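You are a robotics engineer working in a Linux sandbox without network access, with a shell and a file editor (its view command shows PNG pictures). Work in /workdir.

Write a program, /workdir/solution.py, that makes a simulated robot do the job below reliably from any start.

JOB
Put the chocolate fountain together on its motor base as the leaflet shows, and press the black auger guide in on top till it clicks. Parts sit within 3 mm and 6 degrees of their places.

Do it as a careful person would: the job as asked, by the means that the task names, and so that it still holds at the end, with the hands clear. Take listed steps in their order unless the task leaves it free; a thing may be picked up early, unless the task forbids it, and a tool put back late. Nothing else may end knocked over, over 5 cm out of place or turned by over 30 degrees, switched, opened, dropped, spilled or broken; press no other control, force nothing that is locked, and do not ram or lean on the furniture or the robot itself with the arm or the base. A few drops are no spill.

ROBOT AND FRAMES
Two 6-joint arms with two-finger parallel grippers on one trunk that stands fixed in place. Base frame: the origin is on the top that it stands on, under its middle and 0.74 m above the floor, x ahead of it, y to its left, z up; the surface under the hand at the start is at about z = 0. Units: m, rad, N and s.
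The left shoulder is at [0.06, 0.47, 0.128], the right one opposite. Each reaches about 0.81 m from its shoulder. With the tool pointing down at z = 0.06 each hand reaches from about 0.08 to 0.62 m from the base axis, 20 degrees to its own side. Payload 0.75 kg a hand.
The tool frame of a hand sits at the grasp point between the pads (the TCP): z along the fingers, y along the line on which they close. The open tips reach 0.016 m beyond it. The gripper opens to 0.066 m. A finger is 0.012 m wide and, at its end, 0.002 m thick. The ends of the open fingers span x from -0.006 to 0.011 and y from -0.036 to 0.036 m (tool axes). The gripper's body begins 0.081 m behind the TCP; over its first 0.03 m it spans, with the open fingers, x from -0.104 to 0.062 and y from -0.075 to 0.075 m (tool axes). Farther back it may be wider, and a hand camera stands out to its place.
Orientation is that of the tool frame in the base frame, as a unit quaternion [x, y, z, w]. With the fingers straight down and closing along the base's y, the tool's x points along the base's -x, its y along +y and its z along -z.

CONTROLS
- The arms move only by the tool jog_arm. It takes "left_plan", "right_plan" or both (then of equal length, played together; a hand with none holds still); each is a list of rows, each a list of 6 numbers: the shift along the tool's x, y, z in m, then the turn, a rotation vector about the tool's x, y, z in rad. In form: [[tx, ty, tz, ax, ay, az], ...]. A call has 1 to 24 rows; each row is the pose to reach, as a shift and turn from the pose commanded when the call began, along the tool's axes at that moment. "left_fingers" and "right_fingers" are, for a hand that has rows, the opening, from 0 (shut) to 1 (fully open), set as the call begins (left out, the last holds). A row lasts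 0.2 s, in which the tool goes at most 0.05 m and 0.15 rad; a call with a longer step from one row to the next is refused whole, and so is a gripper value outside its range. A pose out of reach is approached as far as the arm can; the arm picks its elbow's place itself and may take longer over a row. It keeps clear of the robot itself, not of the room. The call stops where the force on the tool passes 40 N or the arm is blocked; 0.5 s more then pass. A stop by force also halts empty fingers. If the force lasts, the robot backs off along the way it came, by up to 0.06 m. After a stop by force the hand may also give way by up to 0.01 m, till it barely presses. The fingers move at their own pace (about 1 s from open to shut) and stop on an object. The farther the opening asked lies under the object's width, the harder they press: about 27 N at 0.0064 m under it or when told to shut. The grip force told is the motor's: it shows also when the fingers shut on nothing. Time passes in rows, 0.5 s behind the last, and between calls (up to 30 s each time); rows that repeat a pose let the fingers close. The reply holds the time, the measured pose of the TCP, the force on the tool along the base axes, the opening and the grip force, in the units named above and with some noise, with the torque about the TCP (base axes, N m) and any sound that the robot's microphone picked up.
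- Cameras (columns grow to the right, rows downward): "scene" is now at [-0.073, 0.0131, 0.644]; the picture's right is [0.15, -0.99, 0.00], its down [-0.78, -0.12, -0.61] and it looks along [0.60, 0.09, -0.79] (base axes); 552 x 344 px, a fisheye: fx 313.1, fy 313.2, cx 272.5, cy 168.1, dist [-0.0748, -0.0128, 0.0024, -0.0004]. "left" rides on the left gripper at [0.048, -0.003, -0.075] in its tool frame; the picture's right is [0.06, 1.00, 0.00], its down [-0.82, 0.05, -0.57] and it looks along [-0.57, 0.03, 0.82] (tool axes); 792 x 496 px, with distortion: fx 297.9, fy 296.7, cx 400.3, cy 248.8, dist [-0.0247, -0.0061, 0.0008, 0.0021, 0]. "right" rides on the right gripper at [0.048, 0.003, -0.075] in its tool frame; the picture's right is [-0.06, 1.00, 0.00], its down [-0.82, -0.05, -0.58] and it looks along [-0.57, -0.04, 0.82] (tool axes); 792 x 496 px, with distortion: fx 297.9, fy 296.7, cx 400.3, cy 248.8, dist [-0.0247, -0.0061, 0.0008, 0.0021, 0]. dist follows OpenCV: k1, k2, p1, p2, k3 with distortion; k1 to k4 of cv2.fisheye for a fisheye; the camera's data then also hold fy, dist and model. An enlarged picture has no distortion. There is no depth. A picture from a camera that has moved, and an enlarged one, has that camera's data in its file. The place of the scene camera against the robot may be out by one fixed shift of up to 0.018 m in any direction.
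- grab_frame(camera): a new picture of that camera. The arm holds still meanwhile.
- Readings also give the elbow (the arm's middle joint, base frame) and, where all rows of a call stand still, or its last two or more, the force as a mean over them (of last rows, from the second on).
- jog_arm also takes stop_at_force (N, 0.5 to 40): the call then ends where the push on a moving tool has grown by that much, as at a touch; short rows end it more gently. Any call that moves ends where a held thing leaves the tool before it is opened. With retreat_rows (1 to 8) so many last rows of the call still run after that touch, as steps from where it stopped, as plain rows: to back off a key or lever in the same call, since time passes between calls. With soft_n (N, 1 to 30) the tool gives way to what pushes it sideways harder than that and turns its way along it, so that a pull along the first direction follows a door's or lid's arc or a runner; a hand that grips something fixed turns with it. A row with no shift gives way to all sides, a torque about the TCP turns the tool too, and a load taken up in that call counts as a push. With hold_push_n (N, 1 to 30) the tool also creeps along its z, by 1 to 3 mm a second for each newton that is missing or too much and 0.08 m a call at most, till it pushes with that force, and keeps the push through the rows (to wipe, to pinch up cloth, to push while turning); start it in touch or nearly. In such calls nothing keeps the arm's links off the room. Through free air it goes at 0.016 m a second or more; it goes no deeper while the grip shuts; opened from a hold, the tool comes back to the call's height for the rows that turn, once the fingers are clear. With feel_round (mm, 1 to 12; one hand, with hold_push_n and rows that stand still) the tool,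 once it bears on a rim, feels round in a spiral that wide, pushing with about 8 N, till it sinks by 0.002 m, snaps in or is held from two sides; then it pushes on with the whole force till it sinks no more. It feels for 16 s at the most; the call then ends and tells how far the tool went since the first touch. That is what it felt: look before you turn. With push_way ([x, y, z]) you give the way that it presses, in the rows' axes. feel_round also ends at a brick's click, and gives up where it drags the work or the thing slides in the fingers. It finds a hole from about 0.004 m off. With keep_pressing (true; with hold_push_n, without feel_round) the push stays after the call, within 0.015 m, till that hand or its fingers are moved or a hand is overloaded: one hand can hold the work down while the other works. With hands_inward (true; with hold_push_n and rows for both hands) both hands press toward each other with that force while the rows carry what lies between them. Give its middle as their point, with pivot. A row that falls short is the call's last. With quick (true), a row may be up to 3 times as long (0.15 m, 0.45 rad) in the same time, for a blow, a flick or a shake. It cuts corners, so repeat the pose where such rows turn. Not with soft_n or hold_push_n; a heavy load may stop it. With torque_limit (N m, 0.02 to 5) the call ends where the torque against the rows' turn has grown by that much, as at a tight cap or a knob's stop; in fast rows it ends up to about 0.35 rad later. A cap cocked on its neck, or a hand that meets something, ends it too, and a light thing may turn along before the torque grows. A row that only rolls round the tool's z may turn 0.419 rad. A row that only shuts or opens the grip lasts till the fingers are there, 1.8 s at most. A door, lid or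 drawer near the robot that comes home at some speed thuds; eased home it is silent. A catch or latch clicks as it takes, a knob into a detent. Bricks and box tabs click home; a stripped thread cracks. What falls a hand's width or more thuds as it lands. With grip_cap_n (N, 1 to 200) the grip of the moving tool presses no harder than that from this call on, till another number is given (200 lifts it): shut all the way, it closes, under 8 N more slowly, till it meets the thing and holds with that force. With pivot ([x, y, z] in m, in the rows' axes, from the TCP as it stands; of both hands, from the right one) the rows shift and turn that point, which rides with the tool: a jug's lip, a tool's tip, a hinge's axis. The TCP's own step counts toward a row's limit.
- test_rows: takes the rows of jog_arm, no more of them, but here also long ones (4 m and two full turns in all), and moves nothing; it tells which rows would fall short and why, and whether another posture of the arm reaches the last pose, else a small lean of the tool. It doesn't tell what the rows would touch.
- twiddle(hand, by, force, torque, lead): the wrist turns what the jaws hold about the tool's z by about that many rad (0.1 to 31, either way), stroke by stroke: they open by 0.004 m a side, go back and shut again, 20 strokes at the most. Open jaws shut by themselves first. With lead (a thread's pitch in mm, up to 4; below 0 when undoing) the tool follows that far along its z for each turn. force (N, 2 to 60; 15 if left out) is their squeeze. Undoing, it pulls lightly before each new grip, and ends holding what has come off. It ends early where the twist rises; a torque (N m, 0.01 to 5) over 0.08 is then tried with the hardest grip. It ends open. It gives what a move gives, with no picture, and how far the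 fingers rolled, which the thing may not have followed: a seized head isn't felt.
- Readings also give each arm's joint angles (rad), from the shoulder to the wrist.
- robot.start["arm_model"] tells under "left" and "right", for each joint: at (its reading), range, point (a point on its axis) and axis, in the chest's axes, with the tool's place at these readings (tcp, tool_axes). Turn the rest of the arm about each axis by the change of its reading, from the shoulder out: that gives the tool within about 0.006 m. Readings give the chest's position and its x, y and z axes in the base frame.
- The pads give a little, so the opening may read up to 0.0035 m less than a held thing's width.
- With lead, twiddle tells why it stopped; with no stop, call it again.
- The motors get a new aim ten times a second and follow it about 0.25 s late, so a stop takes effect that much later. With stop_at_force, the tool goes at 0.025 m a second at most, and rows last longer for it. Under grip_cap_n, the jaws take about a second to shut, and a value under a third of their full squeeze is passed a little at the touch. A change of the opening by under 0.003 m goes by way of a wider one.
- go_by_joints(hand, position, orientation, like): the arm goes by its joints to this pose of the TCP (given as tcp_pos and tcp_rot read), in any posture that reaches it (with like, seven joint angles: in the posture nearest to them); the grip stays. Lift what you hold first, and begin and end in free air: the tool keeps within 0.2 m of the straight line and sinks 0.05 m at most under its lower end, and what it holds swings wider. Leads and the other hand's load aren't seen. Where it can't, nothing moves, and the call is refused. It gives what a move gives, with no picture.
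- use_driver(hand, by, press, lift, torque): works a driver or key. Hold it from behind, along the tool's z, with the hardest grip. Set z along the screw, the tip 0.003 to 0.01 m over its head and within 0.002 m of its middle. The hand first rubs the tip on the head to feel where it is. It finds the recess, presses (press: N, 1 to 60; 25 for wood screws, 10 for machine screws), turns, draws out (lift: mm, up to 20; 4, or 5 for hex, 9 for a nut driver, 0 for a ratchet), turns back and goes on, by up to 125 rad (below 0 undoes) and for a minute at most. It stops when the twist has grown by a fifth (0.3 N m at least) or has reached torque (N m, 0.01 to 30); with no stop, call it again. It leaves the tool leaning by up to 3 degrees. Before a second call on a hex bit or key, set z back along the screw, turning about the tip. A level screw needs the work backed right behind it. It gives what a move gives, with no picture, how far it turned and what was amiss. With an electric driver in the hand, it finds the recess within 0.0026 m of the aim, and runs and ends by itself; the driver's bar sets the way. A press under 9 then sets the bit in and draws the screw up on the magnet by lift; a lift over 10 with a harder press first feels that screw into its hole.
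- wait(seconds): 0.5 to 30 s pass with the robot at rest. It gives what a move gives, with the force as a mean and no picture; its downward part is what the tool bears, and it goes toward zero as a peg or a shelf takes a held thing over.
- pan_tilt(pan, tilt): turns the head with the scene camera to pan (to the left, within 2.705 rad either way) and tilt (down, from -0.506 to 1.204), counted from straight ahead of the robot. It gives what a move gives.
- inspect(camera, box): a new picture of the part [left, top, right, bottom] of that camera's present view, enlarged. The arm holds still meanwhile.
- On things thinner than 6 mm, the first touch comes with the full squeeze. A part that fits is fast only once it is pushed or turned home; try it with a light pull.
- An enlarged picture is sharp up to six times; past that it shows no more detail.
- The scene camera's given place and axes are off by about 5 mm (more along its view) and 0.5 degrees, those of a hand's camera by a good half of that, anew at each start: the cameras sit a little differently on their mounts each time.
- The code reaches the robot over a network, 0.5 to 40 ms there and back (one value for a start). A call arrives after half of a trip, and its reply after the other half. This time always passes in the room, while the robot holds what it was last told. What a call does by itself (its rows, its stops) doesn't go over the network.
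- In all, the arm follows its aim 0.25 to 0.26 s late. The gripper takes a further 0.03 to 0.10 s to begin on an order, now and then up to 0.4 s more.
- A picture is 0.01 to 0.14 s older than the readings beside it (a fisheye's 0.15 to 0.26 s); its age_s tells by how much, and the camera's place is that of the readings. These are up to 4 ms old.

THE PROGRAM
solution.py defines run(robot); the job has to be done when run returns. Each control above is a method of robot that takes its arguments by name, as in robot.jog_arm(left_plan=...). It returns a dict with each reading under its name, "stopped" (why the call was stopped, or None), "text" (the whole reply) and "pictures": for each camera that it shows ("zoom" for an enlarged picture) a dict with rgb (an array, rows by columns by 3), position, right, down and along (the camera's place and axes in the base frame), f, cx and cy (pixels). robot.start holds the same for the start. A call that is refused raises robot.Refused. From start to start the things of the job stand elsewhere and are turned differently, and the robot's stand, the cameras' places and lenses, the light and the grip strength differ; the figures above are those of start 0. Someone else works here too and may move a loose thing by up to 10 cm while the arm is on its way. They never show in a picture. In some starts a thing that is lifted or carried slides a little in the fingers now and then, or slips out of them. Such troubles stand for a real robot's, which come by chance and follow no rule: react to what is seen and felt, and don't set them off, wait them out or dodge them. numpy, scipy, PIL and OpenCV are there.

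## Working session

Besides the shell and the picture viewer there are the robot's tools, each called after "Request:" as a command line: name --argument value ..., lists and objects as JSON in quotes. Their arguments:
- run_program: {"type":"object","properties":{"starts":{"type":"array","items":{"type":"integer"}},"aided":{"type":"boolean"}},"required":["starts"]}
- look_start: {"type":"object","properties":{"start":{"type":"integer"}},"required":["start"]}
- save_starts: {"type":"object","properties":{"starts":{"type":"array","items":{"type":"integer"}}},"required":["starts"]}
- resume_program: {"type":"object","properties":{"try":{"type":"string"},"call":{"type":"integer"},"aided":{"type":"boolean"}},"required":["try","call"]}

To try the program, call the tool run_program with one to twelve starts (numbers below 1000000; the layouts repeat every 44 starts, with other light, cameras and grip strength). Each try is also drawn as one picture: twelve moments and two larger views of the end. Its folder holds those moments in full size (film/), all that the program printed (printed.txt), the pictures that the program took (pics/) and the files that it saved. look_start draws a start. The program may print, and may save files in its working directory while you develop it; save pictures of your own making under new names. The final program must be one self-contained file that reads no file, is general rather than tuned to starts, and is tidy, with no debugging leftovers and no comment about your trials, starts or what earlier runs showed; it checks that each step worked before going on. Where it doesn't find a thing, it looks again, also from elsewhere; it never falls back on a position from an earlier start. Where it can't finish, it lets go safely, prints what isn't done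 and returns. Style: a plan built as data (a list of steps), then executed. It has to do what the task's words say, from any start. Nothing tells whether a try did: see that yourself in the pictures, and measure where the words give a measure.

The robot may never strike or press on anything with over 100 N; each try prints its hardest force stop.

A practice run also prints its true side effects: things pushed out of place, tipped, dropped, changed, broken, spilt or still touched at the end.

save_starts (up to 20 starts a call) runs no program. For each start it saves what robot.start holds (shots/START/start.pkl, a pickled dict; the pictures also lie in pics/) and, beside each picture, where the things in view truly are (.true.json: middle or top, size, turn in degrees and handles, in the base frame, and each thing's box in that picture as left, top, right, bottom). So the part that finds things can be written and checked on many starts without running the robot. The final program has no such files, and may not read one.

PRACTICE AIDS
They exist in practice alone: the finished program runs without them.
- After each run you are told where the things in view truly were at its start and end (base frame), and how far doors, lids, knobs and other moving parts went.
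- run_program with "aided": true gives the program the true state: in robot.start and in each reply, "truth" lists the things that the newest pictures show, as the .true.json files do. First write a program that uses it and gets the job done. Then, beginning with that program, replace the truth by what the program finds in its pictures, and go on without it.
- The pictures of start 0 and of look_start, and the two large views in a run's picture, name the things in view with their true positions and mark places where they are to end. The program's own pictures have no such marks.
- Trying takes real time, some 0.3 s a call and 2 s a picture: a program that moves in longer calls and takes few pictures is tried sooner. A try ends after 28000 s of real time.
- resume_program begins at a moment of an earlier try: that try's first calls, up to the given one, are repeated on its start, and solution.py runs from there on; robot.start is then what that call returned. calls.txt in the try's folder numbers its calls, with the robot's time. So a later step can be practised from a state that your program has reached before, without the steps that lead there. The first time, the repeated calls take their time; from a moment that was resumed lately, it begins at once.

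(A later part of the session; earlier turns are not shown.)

View /workdir/v/m0.png

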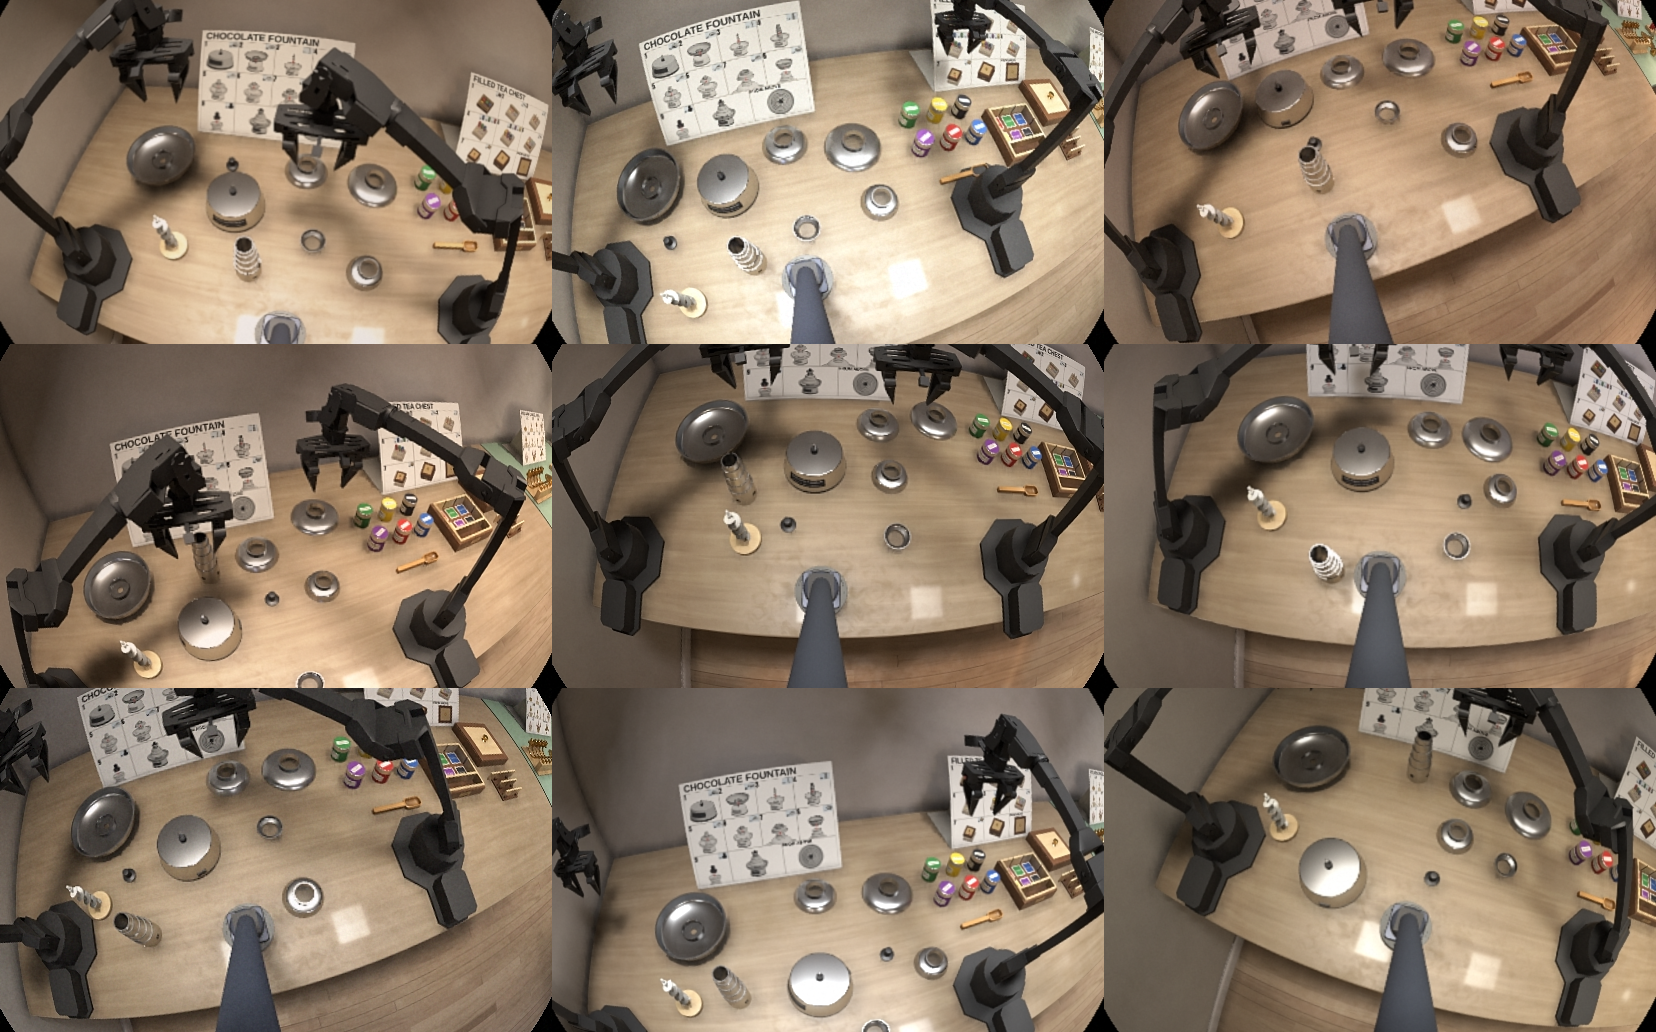

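```bash
cd /workdir && cat > rng.py <<'E'
import json,pickle,numpy as np,glob,os
A={}
names=['fountain motor base','fountain basin','auger','fountain column','large tier','medium tier','small tier','crown','auger guide']
for i in sorted(int(x) for x in os.listdir('shots')):
    T={}
    for c in ['scene','left','right']:
        for t in json.load(open(f'/workdir/shots/{i}/pics/000_{c}.true.json'))['things']:
            if t['name']=='leaflet' and t['centre'][1]<-0.3: continue
            T[t['name']]=t
    print(i,' '.join('%6.3f,%6.3f |'%tuple(T[n]['centre'][:2]) if n in T else '      ?       |' for n in names+['leaflet']))
    for n,t in T.items(): A.setdefault(n,[]).append(t['centre']+t['size'])
for n,a in A.items():
    a=np.array(a);print(n,len(a),a.min(0),a.max(0))
E
python3 rng.py
cat > solution.py <<'E'
import numpy as np, cv2
def run(robot):
    r=robot.pan_tilt(pan=0.0,tilt=0.9)
    print(r['text'], r.keys())
    r=robot.grab_frame(camera='scene')
    print(r['text'])
    for box in ([140,0,430,180],[140,20,290,110],[280,20,430,110],[140,90,290,180],[280,90,430,180],[100,120,280,240],[270,120,450,240],[100,200,280,320],[270,200,450,320]):
        r=robot.inspect(camera='scene',box=box)
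        p=r['pictures']['zoom']
        print(r['text'],{a:(b if a!='rgb' else b.shape) for a,b in p.items()})
E
```

```text
0  0.295, 0.152 |  0.399, 0.389 |  0.159, 0.272 |  0.138, 0.089 |  0.413,-0.191 |  0.431,-0.009 |  0.166,-0.171 |  0.225,-0.042 |  0.412, 0.186 |  0.619, 0.110 |
1  0.249, 0.136 |  0.296, 0.355 | -0.007, 0.261 |  0.063, 0.103 |  0.293,-0.177 |  0.340,-0.015 |  0.137,-0.195 |  0.111,-0.023 |  0.139, 0.299 |       ?       |
2  0.370, 0.057 |  0.405, 0.260 |  0.116, 0.252 |  0.141, 0.023 |  0.402,-0.285 |  0.413,-0.104 |  0.133,-0.301 |  0.248,-0.166 |  0.228, 0.014 |  0.617,-0.006 |
3  0.223, 0.036 |  0.383, 0.260 |  0.164, 0.197 |  0.381, 0.010 |  0.497,-0.316 |  0.413,-0.122 |  0.272,-0.251 |  0.041,-0.138 |  0.269,-0.122 |  0.619, 0.010 |
4  0.298, 0.017 |  0.396, 0.288 |  0.114, 0.163 |  0.223, 0.176 |  0.464,-0.312 |  0.432,-0.145 |  0.272,-0.159 |  0.118,-0.159 |  0.147, 0.071 |  0.619, 0.010 |
5  0.262, 0.054 |  0.342, 0.279 |  0.121, 0.247 |  0.012, 0.099 |  0.364,-0.262 |  0.374,-0.108 |  0.216,-0.277 |  0.073,-0.156 |  0.178,-0.180 |  0.569, 0.010 |
6  0.210, 0.090 |  0.344, 0.310 |  0.132, 0.340 |  0.040, 0.215 |  0.374,-0.194 |  0.388,-0.035 |  0.042,-0.127 |  0.212,-0.099 |  0.186, 0.246 |  0.567, 0.111 |
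7  0.183,-0.067 |  0.381, 0.229 |  0.177, 0.242 |  0.186, 0.117 |  0.409,-0.300 |  0.441,-0.107 |  0.176,-0.337 |  0.047,-0.156 |  0.227,-0.236 |       ?       |
8  0.063, 0.178 |  0.334, 0.347 |  0.132, 0.330 |  0.376, 0.076 |  0.369,-0.234 |  0.383,-0.064 |  0.238,-0.052 |  0.199,-0.181 |  0.120,-0.025 |  0.569, 0.060 |
9  0.168, 0.032 |  0.348, 0.282 |  0.126, 0.325 |  0.175, 0.203 |  0.457,-0.244 |  0.373, 0.016 |  0.101,-0.153 |  0.265,-0.182 |  0.389, 0.135 |  0.569, 0.060 |
10  0.274, 0.168 |  0.333, 0.434 |  0.155, 0.361 |  0.062, 0.303 |  0.366,-0.239 |  0.363,-0.015 |  0.167,-0.264 |  0.213, 0.017 |  0.133, 0.163 |  0.569, 0.060 |
11  0.329, 0.114 |  0.394, 0.386 |  0.152, 0.309 |  0.462, 0.204 |  0.410,-0.195 |  0.359,-0.026 |  0.190,-0.284 |  0.152,-0.057 |  0.222,-0.034 |  0.619, 0.110 |
12  0.233,-0.016 |  0.403, 0.274 |  0.182, 0.271 |  0.375, 0.006 |  0.442,-0.310 |  0.421,-0.145 |  0.300,-0.275 |  0.124,-0.199 |  0.374, 0.094 |  0.619, 0.010 |
13  0.249, 0.134 |  0.386, 0.365 |  0.156, 0.348 |  0.274,-0.061 |  0.439,-0.190 |  0.429, 0.012 |  0.104,-0.247 |  0.281,-0.167 |  0.417, 0.171 |  0.619, 0.110 |
14  0.344, 0.176 |  0.385, 0.395 |  0.209, 0.365 |  0.137, 0.136 |  0.347,-0.247 |  0.368,-0.003 |  0.103,-0.267 |  0.125,-0.062 |  0.246, 0.006 |  0.569, 0.060 |
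15  0.302, 0.109 |  0.387, 0.370 |  0.214, 0.334 |  0.076, 0.094 |  0.369,-0.195 |  0.440,-0.015 |  0.151,-0.131 |  0.304,-0.055 |  0.192, 0.180 |  0.619, 0.110 |
16  0.351, 0.021 |  0.397, 0.246 |  0.234, 0.311 |  0.231, 0.181 |  0.419,-0.287 |  0.434,-0.125 |  0.123,-0.274 |  0.197, 0.036 |  0.129, 0.129 |  0.619, 0.010 |
17  0.225, 0.032 |  0.398, 0.271 |  0.207, 0.276 |  0.154, 0.171 |  0.219,-0.171 |  0.414,-0.102 |  0.252,-0.321 |  0.365, 0.052 |  0.453, 0.033 |  0.619, 0.010 |
18  0.261, 0.021 |  0.392, 0.339 |  0.203, 0.409 |  0.065, 0.204 |  0.432,-0.194 |  0.436, 0.001 |  0.289,-0.161 |  0.394, 0.186 |  0.101,-0.105 |       ?       |
19  0.300, 0.080 |  0.337, 0.335 |  0.153, 0.289 |  0.048, 0.331 |  0.420,-0.247 |  0.365,-0.085 |  0.236,-0.237 |  0.233,-0.064 |  0.157,-0.025 |  0.569, 0.060 |
20  0.251,-0.026 |  0.402, 0.249 |  0.200, 0.288 |  0.237, 0.141 |  0.406,-0.278 |  0.443,-0.107 |  0.069,-0.186 |  0.281,-0.356 |  0.381, 0.063 |  0.619, 0.010 |
21  0.260, 0.076 |  0.339, 0.322 |  0.158, 0.252 |  0.104, 0.044 |  0.433,-0.262 |  0.342,-0.084 |  0.278,-0.290 | -0.008,-0.124 |  0.231,-0.074 |  0.569, 0.060 |
22  0.339, 0.133 |  0.344, 0.466 |  0.157, 0.381 |  0.174, 0.238 |  0.370,-0.196 |  0.371,-0.032 |  0.079,-0.137 |  0.098, 0.048 |  0.219, 0.060 |       ?       |
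23  0.232, 0.085 |  0.339, 0.320 |  0.152, 0.316 |  0.378, 0.111 |  0.301,-0.231 |  0.391,-0.080 |  0.124,-0.256 |  0.095,-0.072 |  0.205,-0.069 |  0.569, 0.060 |
24  0.332, 0.119 |  0.418, 0.409 |  0.181, 0.342 |  0.089, 0.154 |  0.471,-0.260 |  0.420,-0.049 |  0.258,-0.232 |  0.161, 0.025 |  0.304,-0.024 |  0.616, 0.061 |
25  0.238, 0.170 |  0.386, 0.440 |  0.216, 0.389 |  0.100, 0.267 |  0.434,-0.196 |  0.379,-0.029 |  0.212,-0.150 |  0.433, 0.107 |  0.357, 0.081 |  0.619, 0.110 |
26  0.210, 0.037 |  0.392, 0.376 |  0.186, 0.362 |  0.261, 0.198 |  0.410,-0.161 |  0.446,-0.013 |  0.237,-0.270 |  0.415, 0.204 |  0.382, 0.097 |  0.619, 0.110 |
27  0.273, 0.037 |  0.348, 0.245 |  0.053, 0.238 |  0.125,-0.051 |  0.278,-0.302 |  0.368,-0.143 |  0.098,-0.271 |  0.243,-0.160 |  0.150, 0.075 |  0.569, 0.010 |
28  0.289, 0.038 |  0.384, 0.236 |  0.200, 0.234 |  0.083, 0.102 |  0.433,-0.302 |  0.440,-0.122 |  0.229,-0.355 |  0.119,-0.161 |  0.450, 0.011 |  0.619, 0.010 |
29  0.339, 0.041 |  0.387, 0.255 |  0.092, 0.220 |  0.193,-0.026 |  0.428,-0.275 |  0.440,-0.115 |  0.287,-0.335 |  0.111,-0.065 |  0.280,-0.088 |  0.619, 0.010 |
fountain motor base 30 [ 0.063 -0.067  0.046  0.146  0.146  0.092] [0.37  0.178 0.046 0.146 0.146 0.092]
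fountain basin 30 [0.296 0.229 0.021 0.202 0.202 0.042] [0.418 0.466 0.021 0.202 0.202 0.042]
auger 30 [-0.007  0.163  0.083  0.029  0.029  0.142] [0.234 0.409 0.083 0.029 0.029 0.142]
fountain column 30 [ 0.012 -0.061  0.074  0.056  0.056  0.148] [0.462 0.331 0.074 0.056 0.056 0.148]
large tier 30 [ 0.219 -0.316  0.017  0.144  0.144  0.033] [ 0.497 -0.161  0.017  0.144  0.144  0.033]
medium tier 30 [ 0.34  -0.145  0.017  0.116  0.116  0.033] [0.446 0.016 0.017 0.116 0.116 0.033]
small tier 30 [ 0.042 -0.355  0.017  0.09   0.09   0.033] [ 0.3   -0.052  0.017  0.09   0.09   0.033]
crown 30 [-0.008 -0.356  0.011  0.058  0.058  0.021] [0.433 0.204 0.011 0.058 0.058 0.021]
auger guide 30 [ 0.101 -0.236  0.017  0.034  0.033  0.034] [0.453 0.299 0.017 0.034 0.033 0.034]
auger stand 25 [0.053 0.163 0.015 0.07  0.07  0.029] [0.234 0.389 0.015 0.07  0.07  0.029]
leaflet 26 [ 0.567 -0.006  0.133  0.42   0.193  0.265] [0.619 0.111 0.133 0.42  0.193 0.265]
purple tea tin 30 [ 0.245 -0.44   0.03   0.047  0.047  0.06 ] [ 0.345 -0.34   0.03   0.047  0.047  0.06 ]
green tea tin 29 [ 0.335 -0.44   0.03   0.047  0.047  0.06 ] [ 0.435 -0.34   0.03   0.047  0.047  0.06 ]
black tea tin 5 [ 0.335 -0.61   0.03   0.047  0.047  0.06 ] [ 0.435 -0.51   0.03   0.047  0.047  0.06 ]
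yellow tea tin 20 [ 0.335 -0.525  0.03   0.047  0.047  0.06 ] [ 0.435 -0.425  0.03   0.047  0.047  0.06 ]
blue tea tin 5 [ 0.245 -0.61   0.03   0.047  0.047  0.06 ] [ 0.345 -0.51   0.03   0.047  0.047  0.06 ]
red tea tin 22 [ 0.245 -0.525  0.03   0.047  0.047  0.06 ] [ 0.345 -0.425  0.03   0.047  0.047  0.06 ]
tea scoop 17 [ 0.195 -0.53   0.009  0.15   0.03   0.018] [ 0.245 -0.43   0.009  0.15   0.03   0.018]
```

Request:
run_program --starts '[7]' --aided true

```text
start 7: the program ran to its end; ended at 1 s after 11 calls; force stops 0; side effects: none; picture: runs/003_start7/film.png
truly, at the start (base frame, m): fountain motor base middle [0.183, -0.067, 0.046], turned -163.0 degrees; fountain basin middle [0.381, 0.229, 0.021], turned -91.0 degrees; auger middle [0.177, 0.242, 0.083], turned -57.0 degrees; fountain column middle [0.186, 0.117, 0.074], turned -132.0 degrees; large tier middle [0.409, -0.3, 0.017], turned 104.0 degrees; medium tier middle [0.441, -0.107, 0.017], turned -82.0 degrees; small tier middle [0.176, -0.337, 0.017], turned -1.0 degrees; crown middle [0.047, -0.156, 0.011], turned -88.0 degrees; auger guide middle [0.227, -0.236, 0.017], turned 101.0 degrees; purple tea tin middle [0.345, -0.44, 0.03], turned -65.0 degrees; red tea tin middle [0.345, -0.525, 0.03], turned -74.0 degrees; green tea tin middle [0.435, -0.44, 0.03], turned -92.0 degrees; yellow tea tin middle [0.435, -0.525, 0.03], turned -101.0 degrees; blue tea tin middle [0.345, -0.61, 0.03], turned -83.0 degrees; tea scoop middle [0.245, -0.53, 0.009], turned -90.0 degrees; black tea tin middle [0.435, -0.61, 0.03], turned -110.0 degrees
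truly, at the end (base frame, m): fountain motor base middle [0.183, -0.067, 0.046], turned -163.0 degrees; fountain basin middle [0.381, 0.229, 0.021], turned -91.0 degrees; auger middle [0.177, 0.242, 0.083], turned -57.0 degrees; fountain column middle [0.186, 0.117, 0.074], turned -132.0 degrees; large tier middle [0.409, -0.3, 0.017], turned 104.0 degrees; medium tier middle [0.441, -0.107, 0.017], turned -82.0 degrees; small tier middle [0.176, -0.337, 0.017], turned -1.0 degrees; crown middle [0.047, -0.156, 0.011], turned -88.0 degrees; auger guide middle [0.227, -0.236, 0.017], turned 101.0 degrees; purple tea tin middle [0.345, -0.44, 0.03], turned -65.0 degrees; red tea tin middle [0.345, -0.525, 0.03], turned -74.0 degrees; green tea tin middle [0.435, -0.44, 0.03], turned -92.0 degrees; yellow tea tin middle [0.435, -0.525, 0.03], turned -101.0 degrees; blue tea tin middle [0.345, -0.61, 0.03], turned -83.0 degrees; tea scoop middle [0.245, -0.53, 0.009], turned -90.0 degrees; black tea tin middle [0.435, -0.61, 0.03], turned -110.0 degrees
tion': array([-7.110e-02, -1.000e-04,  6.451e-01]), 'right': array([-0.001, -1.   ,  0.   ]), 'down': array([-0.7833,  0.0008, -0.6216]), 'along': array([ 6.216e-01, -6.000e-04, -7.833e-01]), 'f': 957.2, 'cx': 492.7, 'cy': 641.3, 'age_s': 0.23, 'rgb': (552, 552, 3)}
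2.86 times; it has an f, cx and cy of its own {'position': array([-7.110e-02, -1.000e-04,  6.451e-01]), 'right': array([-0.001, -1.   ,  0.   ]), 'down': array([-0.7833,  0.0008, -0.6216]), 'along': array([ 6.216e-01, -6.000e-04, -7.833e-01]), 'f': 896.3, 'cx': -22.0, 'cy': 629.7, 'age_s': 0.207, 'rgb': (552, 552, 3)}
3.33 times; it has an f, cx and cy of its own {'position': array([-7.110e-02, -1.000e-04,  6.451e-01]), 'right': array([-0.001, -1.   ,  0.   ]), 'down': array([-0.7833,  0.0008, -0.6216]), 'along': array([ 6.216e-01, -6.000e-04, -7.833e-01]), 'f': 1042.8, 'cx': 491.7, 'cy': 399.4, 'age_s': 0.207, 'rgb': (552, 552, 3)}
3.16 times; it has an f, cx and cy of its own {'position': array([-7.110e-02, -1.000e-04,  6.451e-01]), 'right': array([-0.001, -1.   ,  0.   ]), 'down': array([-0.7833,  0.0008, -0.6216]), 'along': array([ 6.216e-01, -6.000e-04, -7.833e-01]), 'f': 988.1, 'cx': -23.8, 'cy': 397.3, 'age_s': 0.227, 'rgb': (552, 552, 3)}
2.60 times; it has an f, cx and cy of its own {'position': array([-7.110e-02, -1.000e-04,  6.451e-01]), 'right': array([-0.001, -1.   ,  0.   ]), 'down': array([-0.7833,  0.0008, -0.6216]), 'along': array([ 6.216e-01, -6.000e-04, -7.833e-01]), 'f': 815.2, 'cx': 532.0, 'cy': 237.8, 'age_s': 0.227, 'rgb': (552, 552, 3)}
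2.57 times; it has an f, cx and cy of its own {'position': array([-7.110e-02, -1.000e-04,  6.451e-01]), 'right': array([-0.001, -1.   ,  0.   ]), 'down': array([-0.7833,  0.0008, -0.6216]), 'along': array([ 6.216e-01, -6.000e-04, -7.833e-01]), 'f': 803.9, 'cx': 6.3, 'cy': 237.9, 'age_s': 0.203, 'rgb': (552, 552, 3)}
2.33 times; it has an f, cx and cy of its own {'position': array([-7.110e-02, -1.000e-04,  6.451e-01]), 'right': array([-0.001, -1.   ,  0.   ]), 'down': array([-0.7833,  0.0008, -0.6216]), 'along': array([ 6.216e-01, -6.000e-04, -7.833e-01]), 'f': 729.3, 'cx': 532.4, 'cy': 4.1, 'age_s': 0.223, 'rgb': (552, 552, 3)}
2.29 times; it has an f, cx and cy of its own {'position': array([-7.110e-02, -1.000e-04,  6.451e-01]), 'right': array([-0.001, -1.   ,  0.   ]), 'down': array([-0.7833,  0.0008, -0.6216]), 'along': array([ 6.216e-01, -6.000e-04, -7.833e-01]), 'f': 717.4, 'cx': 6.2, 'cy': 5.8, 'age_s': 0.233, 'rgb': (552, 552, 3)}
```

```bash
cd /workdir && ls -R runs/003_start7; cat runs/003_start7/calls.txt; head -40 runs/003_start7/printed.txt; cd runs/003_start7/pics; python3 -c "
import cv2,glob,numpy as np
f=sorted(glob.glob('*zoom*.png'));print(f)
ims=[cv2.imread(x) for x in f]
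print([i.shape for i in ims])
cv2.imwrite('/workdir/v/a.png',np.vstack([np.hstack(ims[1:3]),np.hstack(ims[3:5])]))
cv2.imwrite('/workdir/v/b.png',np.vstack([np.hstack(ims[5:7]),np.hstack(ims[7:9])]))
"
```

```text
runs/003_start7:
calls.txt
film
film.png
pics
printed.txt
solution.py

runs/003_start7/film:
00_0s.png
01_0s.png
02_0s.png
03_1s.png
04_1s.png
05_1s.png
06_1s.png
07_1s.png
08_1s.png
09_1s.png
10_1s.png
11_1s.png

runs/003_start7/pics:
000_left.json
000_left.png
000_right.json
000_right.png
000_scene.json
000_scene.png
002_scene.json
002_scene.png
003_zoom.json
003_zoom.png
004_zoom.json
004_zoom.png
005_zoom.json
005_zoom.png
006_zoom.json
006_zoom.png
007_zoom.json
007_zoom.png
008_zoom.json
008_zoom.png
009_zoom.json
009_zoom.png
010_zoom.json
010_zoom.png
011_zoom.json
011_zoom.png
1 1.2 s pan_tilt
2 1.2 s grab_frame
3 1.2 s inspect
4 1.2 s inspect
5 1.2 s inspect
6 1.2 s inspect
7 1.2 s inspect
8 1.2 s inspect
9 1.2 s inspect
10 1.3 s inspect
11 1.3 s inspect
time: 1.2
left_tcp_pos: [0.3942, 0.4699, 0.2015]
left_tcp_rot: [0.003, 1.0, 0.0, -0.01]
left_ft_force: [-2.8, -0.3, -0.9]
left_torque: [0.06, -0.06, 0.04]
left_finger_gap: 0.066
left_gripper_force: 0.1
left_joint angles: [0.002, -0.065, 0.0, 1.737, -0.002, 1.492, -0.005]
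left_elbow: [0.1, 0.47, 0.4311]
right_tcp_pos: [0.3472, -0.458, 0.3174]
right_tcp_rot: [0.0, 1.0, -0.002, -0.009]
right_ft_force: [-1.1, -0.8, -0.8]
right_torque: [0.07, 0.01, 0.08]
right_finger_gap: 0.066
right_gripper_force: 0.0
right_joint angles: [0.044, -0.187, 0.0, 1.477, -0.002, 1.871, 0.04]
right_elbow: [0.063, -0.4701, 0.434]
chest position: [-0.0, 0.0001, 0.128]
chest axes: [[1.0, 0.0, 0.0], [0.0, 1.0, 0.0], [0.0, 0.0, 1.0]]
head pan, tilt: [-0.002, 0.901] dict_keys(['stopped', 'text', 'time', 'left_tcp_pos', 'left_tcp_rot', 'left_ft_force', 'left_torque', 'left_finger_gap', 'left_gripper_force', 'left_joint angles', 'left_elbow', 'right_tcp_pos', 'right_tcp_rot', 'right_ft_force', 'right_torque', 'right_finger_gap', 'right_gripper_force', 'right_joint angles', 'right_elbow', 'chest position', 'chest axes', 'head pan, tilt', 'truth', 'pictures'])
taken
1.47 times; it has an f, cx and cy of its own {'position': array([-7.110e-02, -1.000e-04,  6.451e-01]), 'right': array([-0.001, -1.   ,  0.   ]), 'down': array([-0.7833,  0.0008, -0.6216]), 'along': array([ 6.216e-01, -6.000e-04, -7.833e-01]), 'f': 458.9, 'cx': 245.4, 'cy': 429.4, 'age_s': 0.21, 'rgb': (552, 552, 3)}
3.06 times; it has an f, cx and cy of its own {'position': array([-7.110e-02, -1.000e-04,  6.451e-01]), 'right': array([-0.001, -1.   ,  0.   ]), 'down': array([-0.7833,  0.0008, -0.6216]), 'along': array([ 6.216e-01, -6.000e-04, -7.833e-01]), 'f': 957.2, 'cx': 492.7, 'cy': 641.3, 'age_s': 0.23, 'rgb': (552, 552, 3)}
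2.86 times; it has an f, cx and cy of its own {'position': array([-7.110e-02, -1.000e-04,  6.451e-01]), 'right': array([-0.001, -1.   ,  0.   ]), 'down': array([-0.7833,  0.0008, -0.6216]), 'along': array([ 6.216e-01, -6.000e-04, -7.833e-01]), 'f': 896.3, 'cx': -22.0, 'cy': 629.7, 'age_s': 0.207, 'rgb': (552, 552, 3)}
3.33 times; it has an f, cx and cy of its own {'position': array([-7.110e-02, -1.000e-04,  6.451e-01]), 'right': array([-0.001, -1.   ,  0.   ]), 'down': array([-0.7833,  0.0008, -0.6216]), 'along': array([ 6.216e-01, -6.000e-04, -7.833e-01]), 'f': 1042.8, 'cx': 491.7, 'cy': 399.4, 'age_s': 0.207, 'rgb': (552, 552, 3)}
3.16 times; it has an f, cx and cy of its own {'position': array([-7.110e-02, -1.000e-04,  6.451e-01]), 'right': array([-0.001, -1.   ,  0.   ]), 'down': array([-0.7833,  0.0008, -0.6216]), 'along': array([ 6.216e-01, -6.000e-04, -7.833e-01]), 'f': 988.1, 'cx': -23.8, 'cy': 397.3, 'age_s': 0.227, 'rgb': (552, 552, 3)}
2.60 times; it has an f, cx and cy of its own {'position': array([-7.110e-02, -1.000e-04,  6.451e-01]), 'right': array([-0.001, -1.   ,  0.   ]), 'down': array([-0.7833,  0.0008, -0.6216]), 'along': array([ 6.216e-01, -6.000e-04, -7.833e-01]), 'f': 815.2, 'cx': 532.0, 'cy': 237.8, 'age_s': 0.227, 'rgb': (552, 552, 3)}
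2.57 times; it has an f, cx and cy of its own {'position': array([-7.110e-02, -1.000e-04,  6.451e-01]), 'right': array([-0.001, -1.   ,  0.   ]), 'down': array([-0.7833,  0.0008, -0.6216]), 'along': array([ 6.216e-01, -6.000e-04, -7.833e-01]), 'f': 803.9, 'cx': 6.3, 'cy': 237.9, 'age_s': 0.203, 'rgb': (552, 552, 3)}
2.33 times; it has an f, cx and cy of its own {'position': array([-7.110e-02, -1.000e-04,  6.451e-01]), 'right': array([-0.001, -1.   ,  0.   ]), 'down': array([-0.7833,  0.0008, -0.6216]), 'along': array([ 6.216e-01, -6.000e-04, -7.833e-01]), 'f': 729.3, 'cx': 532.4, 'cy': 4.1, 'age_s': 0.223, 'rgb': (552, 552, 3)}
2.29 times; it has an f, cx and cy of its own {'position': array([-7.110e-02, -1.000e-04,  6.451e-01]), 'right': array([-0.001, -1.   ,  0.   ]), 'down': array([-0.7833,  0.0008, -0.6216]), 'along': array([ 6.216e-01, -6.000e-04, -7.833e-01]), 'f': 717.4, 'cx': 6.2, 'cy': 5.8, 'age_s': 0.233, 'rgb': (552, 552, 3)}
['003_zoom.png', '004_zoom.png', '005_zoom.png', '006_zoom.png', '007_zoom.png', '008_zoom.png', '009_zoom.png', '010_zoom.png', '011_zoom.png']
[(552, 552, 3), (552, 552, 3), (552, 552, 3), (552, 552, 3), (552, 552, 3), (552, 552, 3), (552, 552, 3), (552, 552, 3), (552, 552, 3)]
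```

View /workdir/v/a.png

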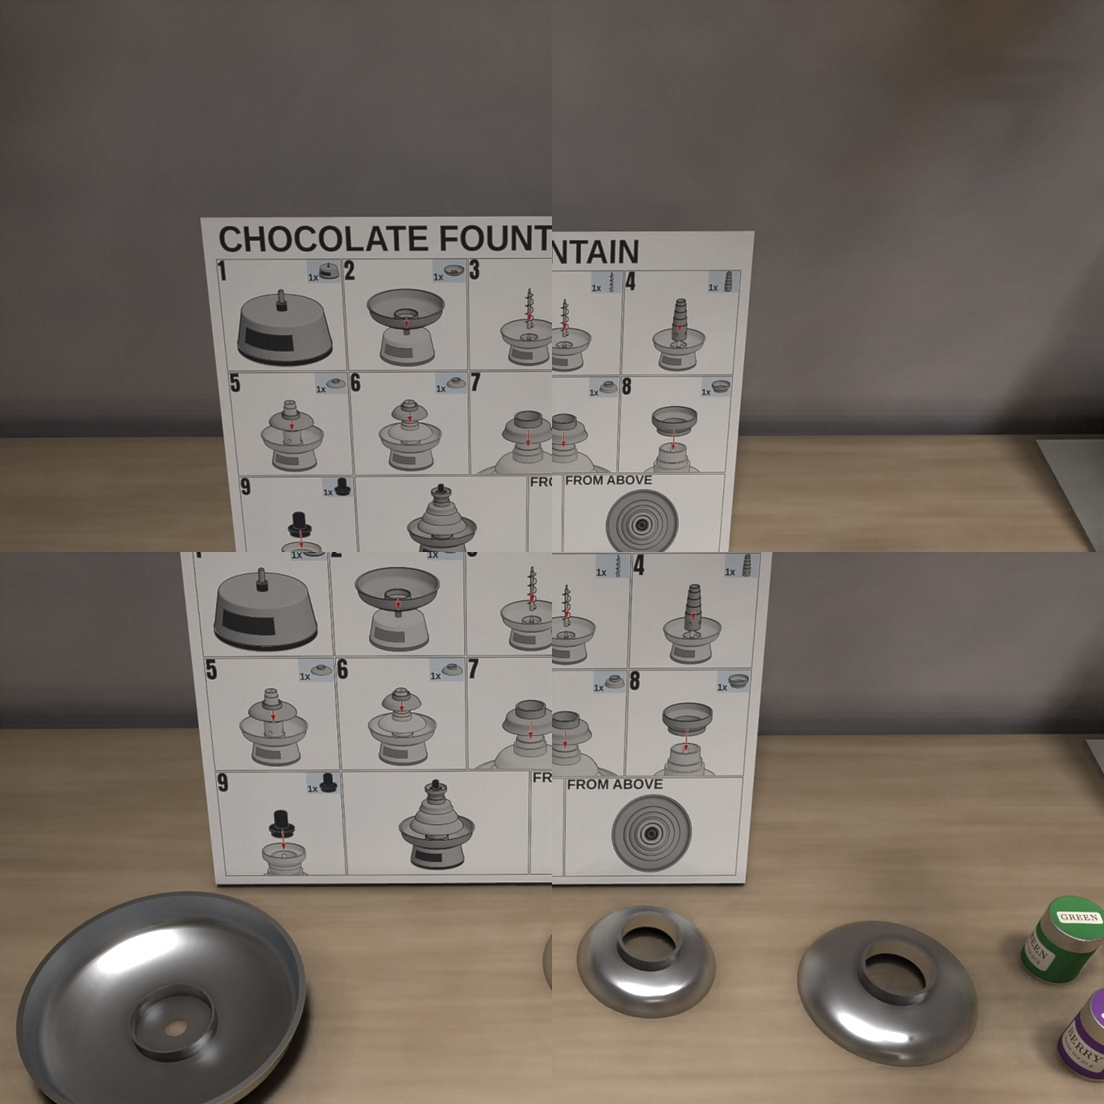

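View /workdir/v/b.png

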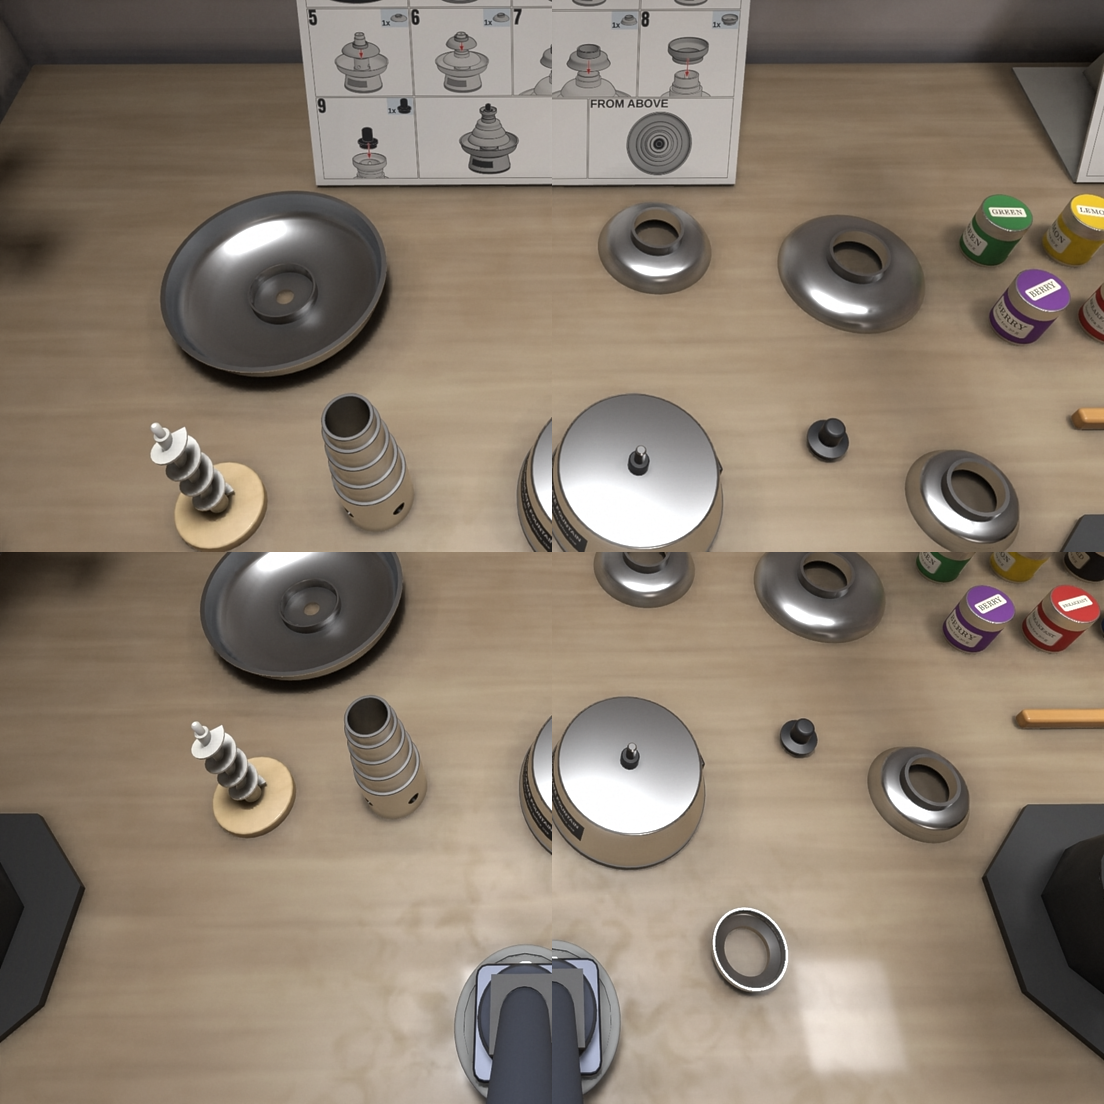

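```bash
cd /workdir && cat > solution.py <<'E'
import numpy as np, cv2
def proj(p,X):
    d=np.array(X)-p['position']; c=np.array([d@p['right'],d@p['down'],d@p['along']])
    r=np.hypot(c[0],c[1]); th=np.arctan2(r,c[2]); k=p['dist']
    td=th*(1+k[0]*th**2+k[1]*th**4+k[2]*th**6+k[3]*th**8)
    return p['cx']+p['f']*td*c[0]/r, p['cy']+p['fy']*td*c[1]/r
def run(robot):
    r=robot.pan_tilt(pan=0.0,tilt=0.9)
    r=robot.grab_frame(camera='scene')
    p=r['pictures']['scene']
    print(r['truth'])
    for t in r['truth']:
        if 'tea' in t['name']: continue
        u,v=proj(p,t['centre']); s=max(t['size'])/np.linalg.norm(np.array(t['centre'])-p['position'])*313*0.6
        s=max(s,24)
        r=robot.inspect(camera='scene',box=[int(u-s),int(v-s),int(u+s),int(v+s)])
        print(t['name'],r['text'])
    r=robot.pan_tilt(pan=0.0,tilt=0.6)
    r=robot.grab_frame(camera='scene')
    p=r['pictures']['scene']
    for z in (0.21,0.14,0.06):
      for y in (0.15,0.05,-0.05,-0.15):
        u,v=proj(p,[0.53+z*0.3,y+0.01,z]); s=24
        r=robot.inspect(camera='scene',box=[int(u-s),int(v-s),int(u+s),int(v+s)])
E
```

```text
(no output)
```

Request:
run_program --starts '[7]' --aided true

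```text
start 7: the program ran to its end; ended at 3 s after 25 calls; force stops 0; side effects: none; picture: runs/004_start7/film.png
truly, at the start (base frame, m): fountain motor base middle [0.183, -0.067, 0.046], turned -163.0 degrees; fountain basin middle [0.381, 0.229, 0.021], turned -91.0 degrees; auger middle [0.177, 0.242, 0.083], turned -57.0 degrees; fountain column middle [0.186, 0.117, 0.074], turned -132.0 degrees; large tier middle [0.409, -0.3, 0.017], turned 104.0 degrees; medium tier middle [0.441, -0.107, 0.017], turned -82.0 degrees; small tier middle [0.176, -0.337, 0.017], turned -1.0 degrees; crown middle [0.047, -0.156, 0.011], turned -88.0 degrees; auger guide middle [0.227, -0.236, 0.017], turned 101.0 degrees; purple tea tin middle [0.345, -0.44, 0.03], turned -65.0 degrees; red tea tin middle [0.345, -0.525, 0.03], turned -74.0 degrees; green tea tin middle [0.435, -0.44, 0.03], turned -92.0 degrees; yellow tea tin middle [0.435, -0.525, 0.03], turned -101.0 degrees; blue tea tin middle [0.345, -0.61, 0.03], turned -83.0 degrees; tea scoop middle [0.245, -0.53, 0.009], turned -90.0 degrees; black tea tin middle [0.435, -0.61, 0.03], turned -110.0 degrees
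truly, at the end (base frame, m): fountain motor base middle [0.183, -0.067, 0.046], turned -163.0 degrees; fountain basin middle [0.381, 0.229, 0.021], turned -91.0 degrees; auger middle [0.177, 0.242, 0.083], turned -57.0 degrees; fountain column middle [0.186, 0.117, 0.074], turned -132.0 degrees; large tier middle [0.409, -0.3, 0.017], turned 104.0 degrees; medium tier middle [0.441, -0.107, 0.017], turned -82.0 degrees; small tier middle [0.176, -0.337, 0.017], turned -1.0 degrees; crown middle [0.047, -0.156, 0.011], turned -88.0 degrees; auger guide middle [0.227, -0.236, 0.017], turned 101.0 degrees; purple tea tin middle [0.345, -0.44, 0.03], turned -65.0 degrees; red tea tin middle [0.345, -0.525, 0.03], turned -74.0 degrees; green tea tin middle [0.435, -0.44, 0.03], turned -92.0 degrees; yellow tea tin middle [0.435, -0.525, 0.03], turned -101.0 degrees; blue tea tin middle [0.345, -0.61, 0.03], turned -83.0 degrees; tea scoop middle [0.245, -0.53, 0.009], turned -90.0 degrees; black tea tin middle [0.435, -0.61, 0.03], turned -110.0 degrees
}, {'name': 'auger', 'centre': [0.177, 0.242, 0.083], 'size': [0.029, 0.029, 0.142], 'yaw': -57.0, 'tilt': 0, 'foot_top_z': [0.012, 0.154]}, {'name': 'fountain column', 'centre': [0.186, 0.117, 0.074], 'size': [0.056, 0.056, 0.148], 'yaw': -132.0, 'tilt': 0, 'foot_top_z': [0.0, 0.148]}, {'name': 'large tier', 'centre': [0.409, -0.3, 0.017], 'size': [0.144, 0.144, 0.033], 'yaw': 104.0, 'tilt': 0, 'foot_top_z': [0.0, 0.033]}, {'name': 'medium tier', 'centre': [0.441, -0.107, 0.017], 'size': [0.116, 0.116, 0.033], 'yaw': -82.0, 'tilt': 0, 'foot_top_z': [0.0, 0.033]}, {'name': 'small tier', 'centre': [0.176, -0.337, 0.017], 'size': [0.09, 0.09, 0.033], 'yaw': -1.0, 'tilt': 0, 'foot_top_z': [0.0, 0.033]}, {'name': 'crown', 'centre':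 [0.047, -0.156, 0.011], 'size': [0.058, 0.058, 0.021], 'yaw': -88.0, 'tilt': 0, 'foot_top_z': [0.0, 0.021]}, {'name': 'auger guide', 'centre': [0.227, -0.236, 0.017], 'size': [0.034, 0.033, 0.034], 'yaw': 101.0, 'tilt': 0, 'foot_top_z': [0.0, 0.034]}, {'name': 'purple tea tin', 'centre': [0.345, -0.44, 0.03], 'size': [0.047, 0.047, 0.06], 'yaw': -65.0, 'tilt': 0, 'foot_top_z': [0.0, 0.06]}, {'name': 'red tea tin', 'centre': [0.345, -0.525, 0.03], 'size': [0.047, 0.047, 0.06], 'yaw': -74.0, 'tilt': 0, 'foot_top_z': [0.0, 0.06]}, {'name': 'green tea tin', 'centre': [0.435, -0.44, 0.03], 'size': [0.047, 0.047, 0.06], 'yaw': -92.0, 'tilt': 0, 'foot_top_z': [0.0, 0.06]}, {'name': 'yellow tea tin', 'centre': [0.435, -0.525, 0.03], 'size': [0.047, 0.047, 0.06], 'yaw': -101.0, 'tilt': 0, 'foot_top_z': [0.0, 0.06]}, {'name': 'blue tea tin', 'centre': [0.345, -0.61, 0.03], 'size': [0.047, 0.047, 0.06], 'yaw': -83.0, 'tilt': 0, 'foot_top_z': [0.0, 0.06]}, {'name': 'tea scoop', 'centre': [0.245, -0.53, 0.009], 'size': [0.15, 0.03, 0.018], 'yaw': -90.0, 'tilt': 0, 'foot_top_z': [0.0, 0.018]}, {'name': 'black tea tin', 'centre': [0.435, -0.61, 0.03], 'size': [0.047, 0.047, 0.06], 'yaw': -110.0, 'tilt': 0, 'foot_top_z': [0.0, 0.06]}]
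fountain motor base 5.74 times; it has an f, cx and cy of its own
fountain basin 5.09 times; it has an f, cx and cy of its own
auger 5.02 times; it has an f, cx and cy of its own
fountain column 5.46 times; it has an f, cx and cy of its own
large tier 6.58 times; it has an f, cx and cy of its own
medium tier 6.58 times; it has an f, cx and cy of its own
small tier 6.58 times; it has an f, cx and cy of its own
crown 6.58 times; it has an f, cx and cy of its own
auger guide 6.58 times; it has an f, cx and cy of its own
```

```bash
cd /workdir && cat > mont.py <<'E'
import sys,cv2,numpy as np,glob
def mont(files,cols,out,w=None,label=True):
    ims=[]
    for f in files:
        im=cv2.imread(f) if isinstance(f,str) else f
        if w: im=cv2.resize(im,(w,int(round(im.shape[0]*w/im.shape[1]))),interpolation=cv2.INTER_AREA if w<im.shape[1] else cv2.INTER_CUBIC)
        if label and isinstance(f,str): cv2.putText(im,f.split('/')[-1][:-4],(3,14),0,0.5,(0,255,255),1)
        ims.append(im)
    H=max(i.shape[0] for i in ims);W=max(i.shape[1] for i in ims)
    rows=(len(ims)+cols-1)//cols
    M=np.zeros((rows*H,cols*W,3),np.uint8)
    for k,im in enumerate(ims): M[k//cols*H:k//cols*H+im.shape[0],k%cols*W:k%cols*W+im.shape[1]]=im
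    cv2.imwrite(out,M)
if __name__=='__main__':
    mont(sys.argv[4:],int(sys.argv[2]),sys.argv[1],int(sys.argv[3]) or None)
E
cd runs/004_start7/pics; f=($(ls *zoom.png)); python3 /workdir/mont.py /workdir/v/a.png 3 0 ${f[@]:0:9};  python3 /workdir/mont.py /workdir/v/b.png 4 450 ${f[@]:9:12}
```

```text
(no output)
```

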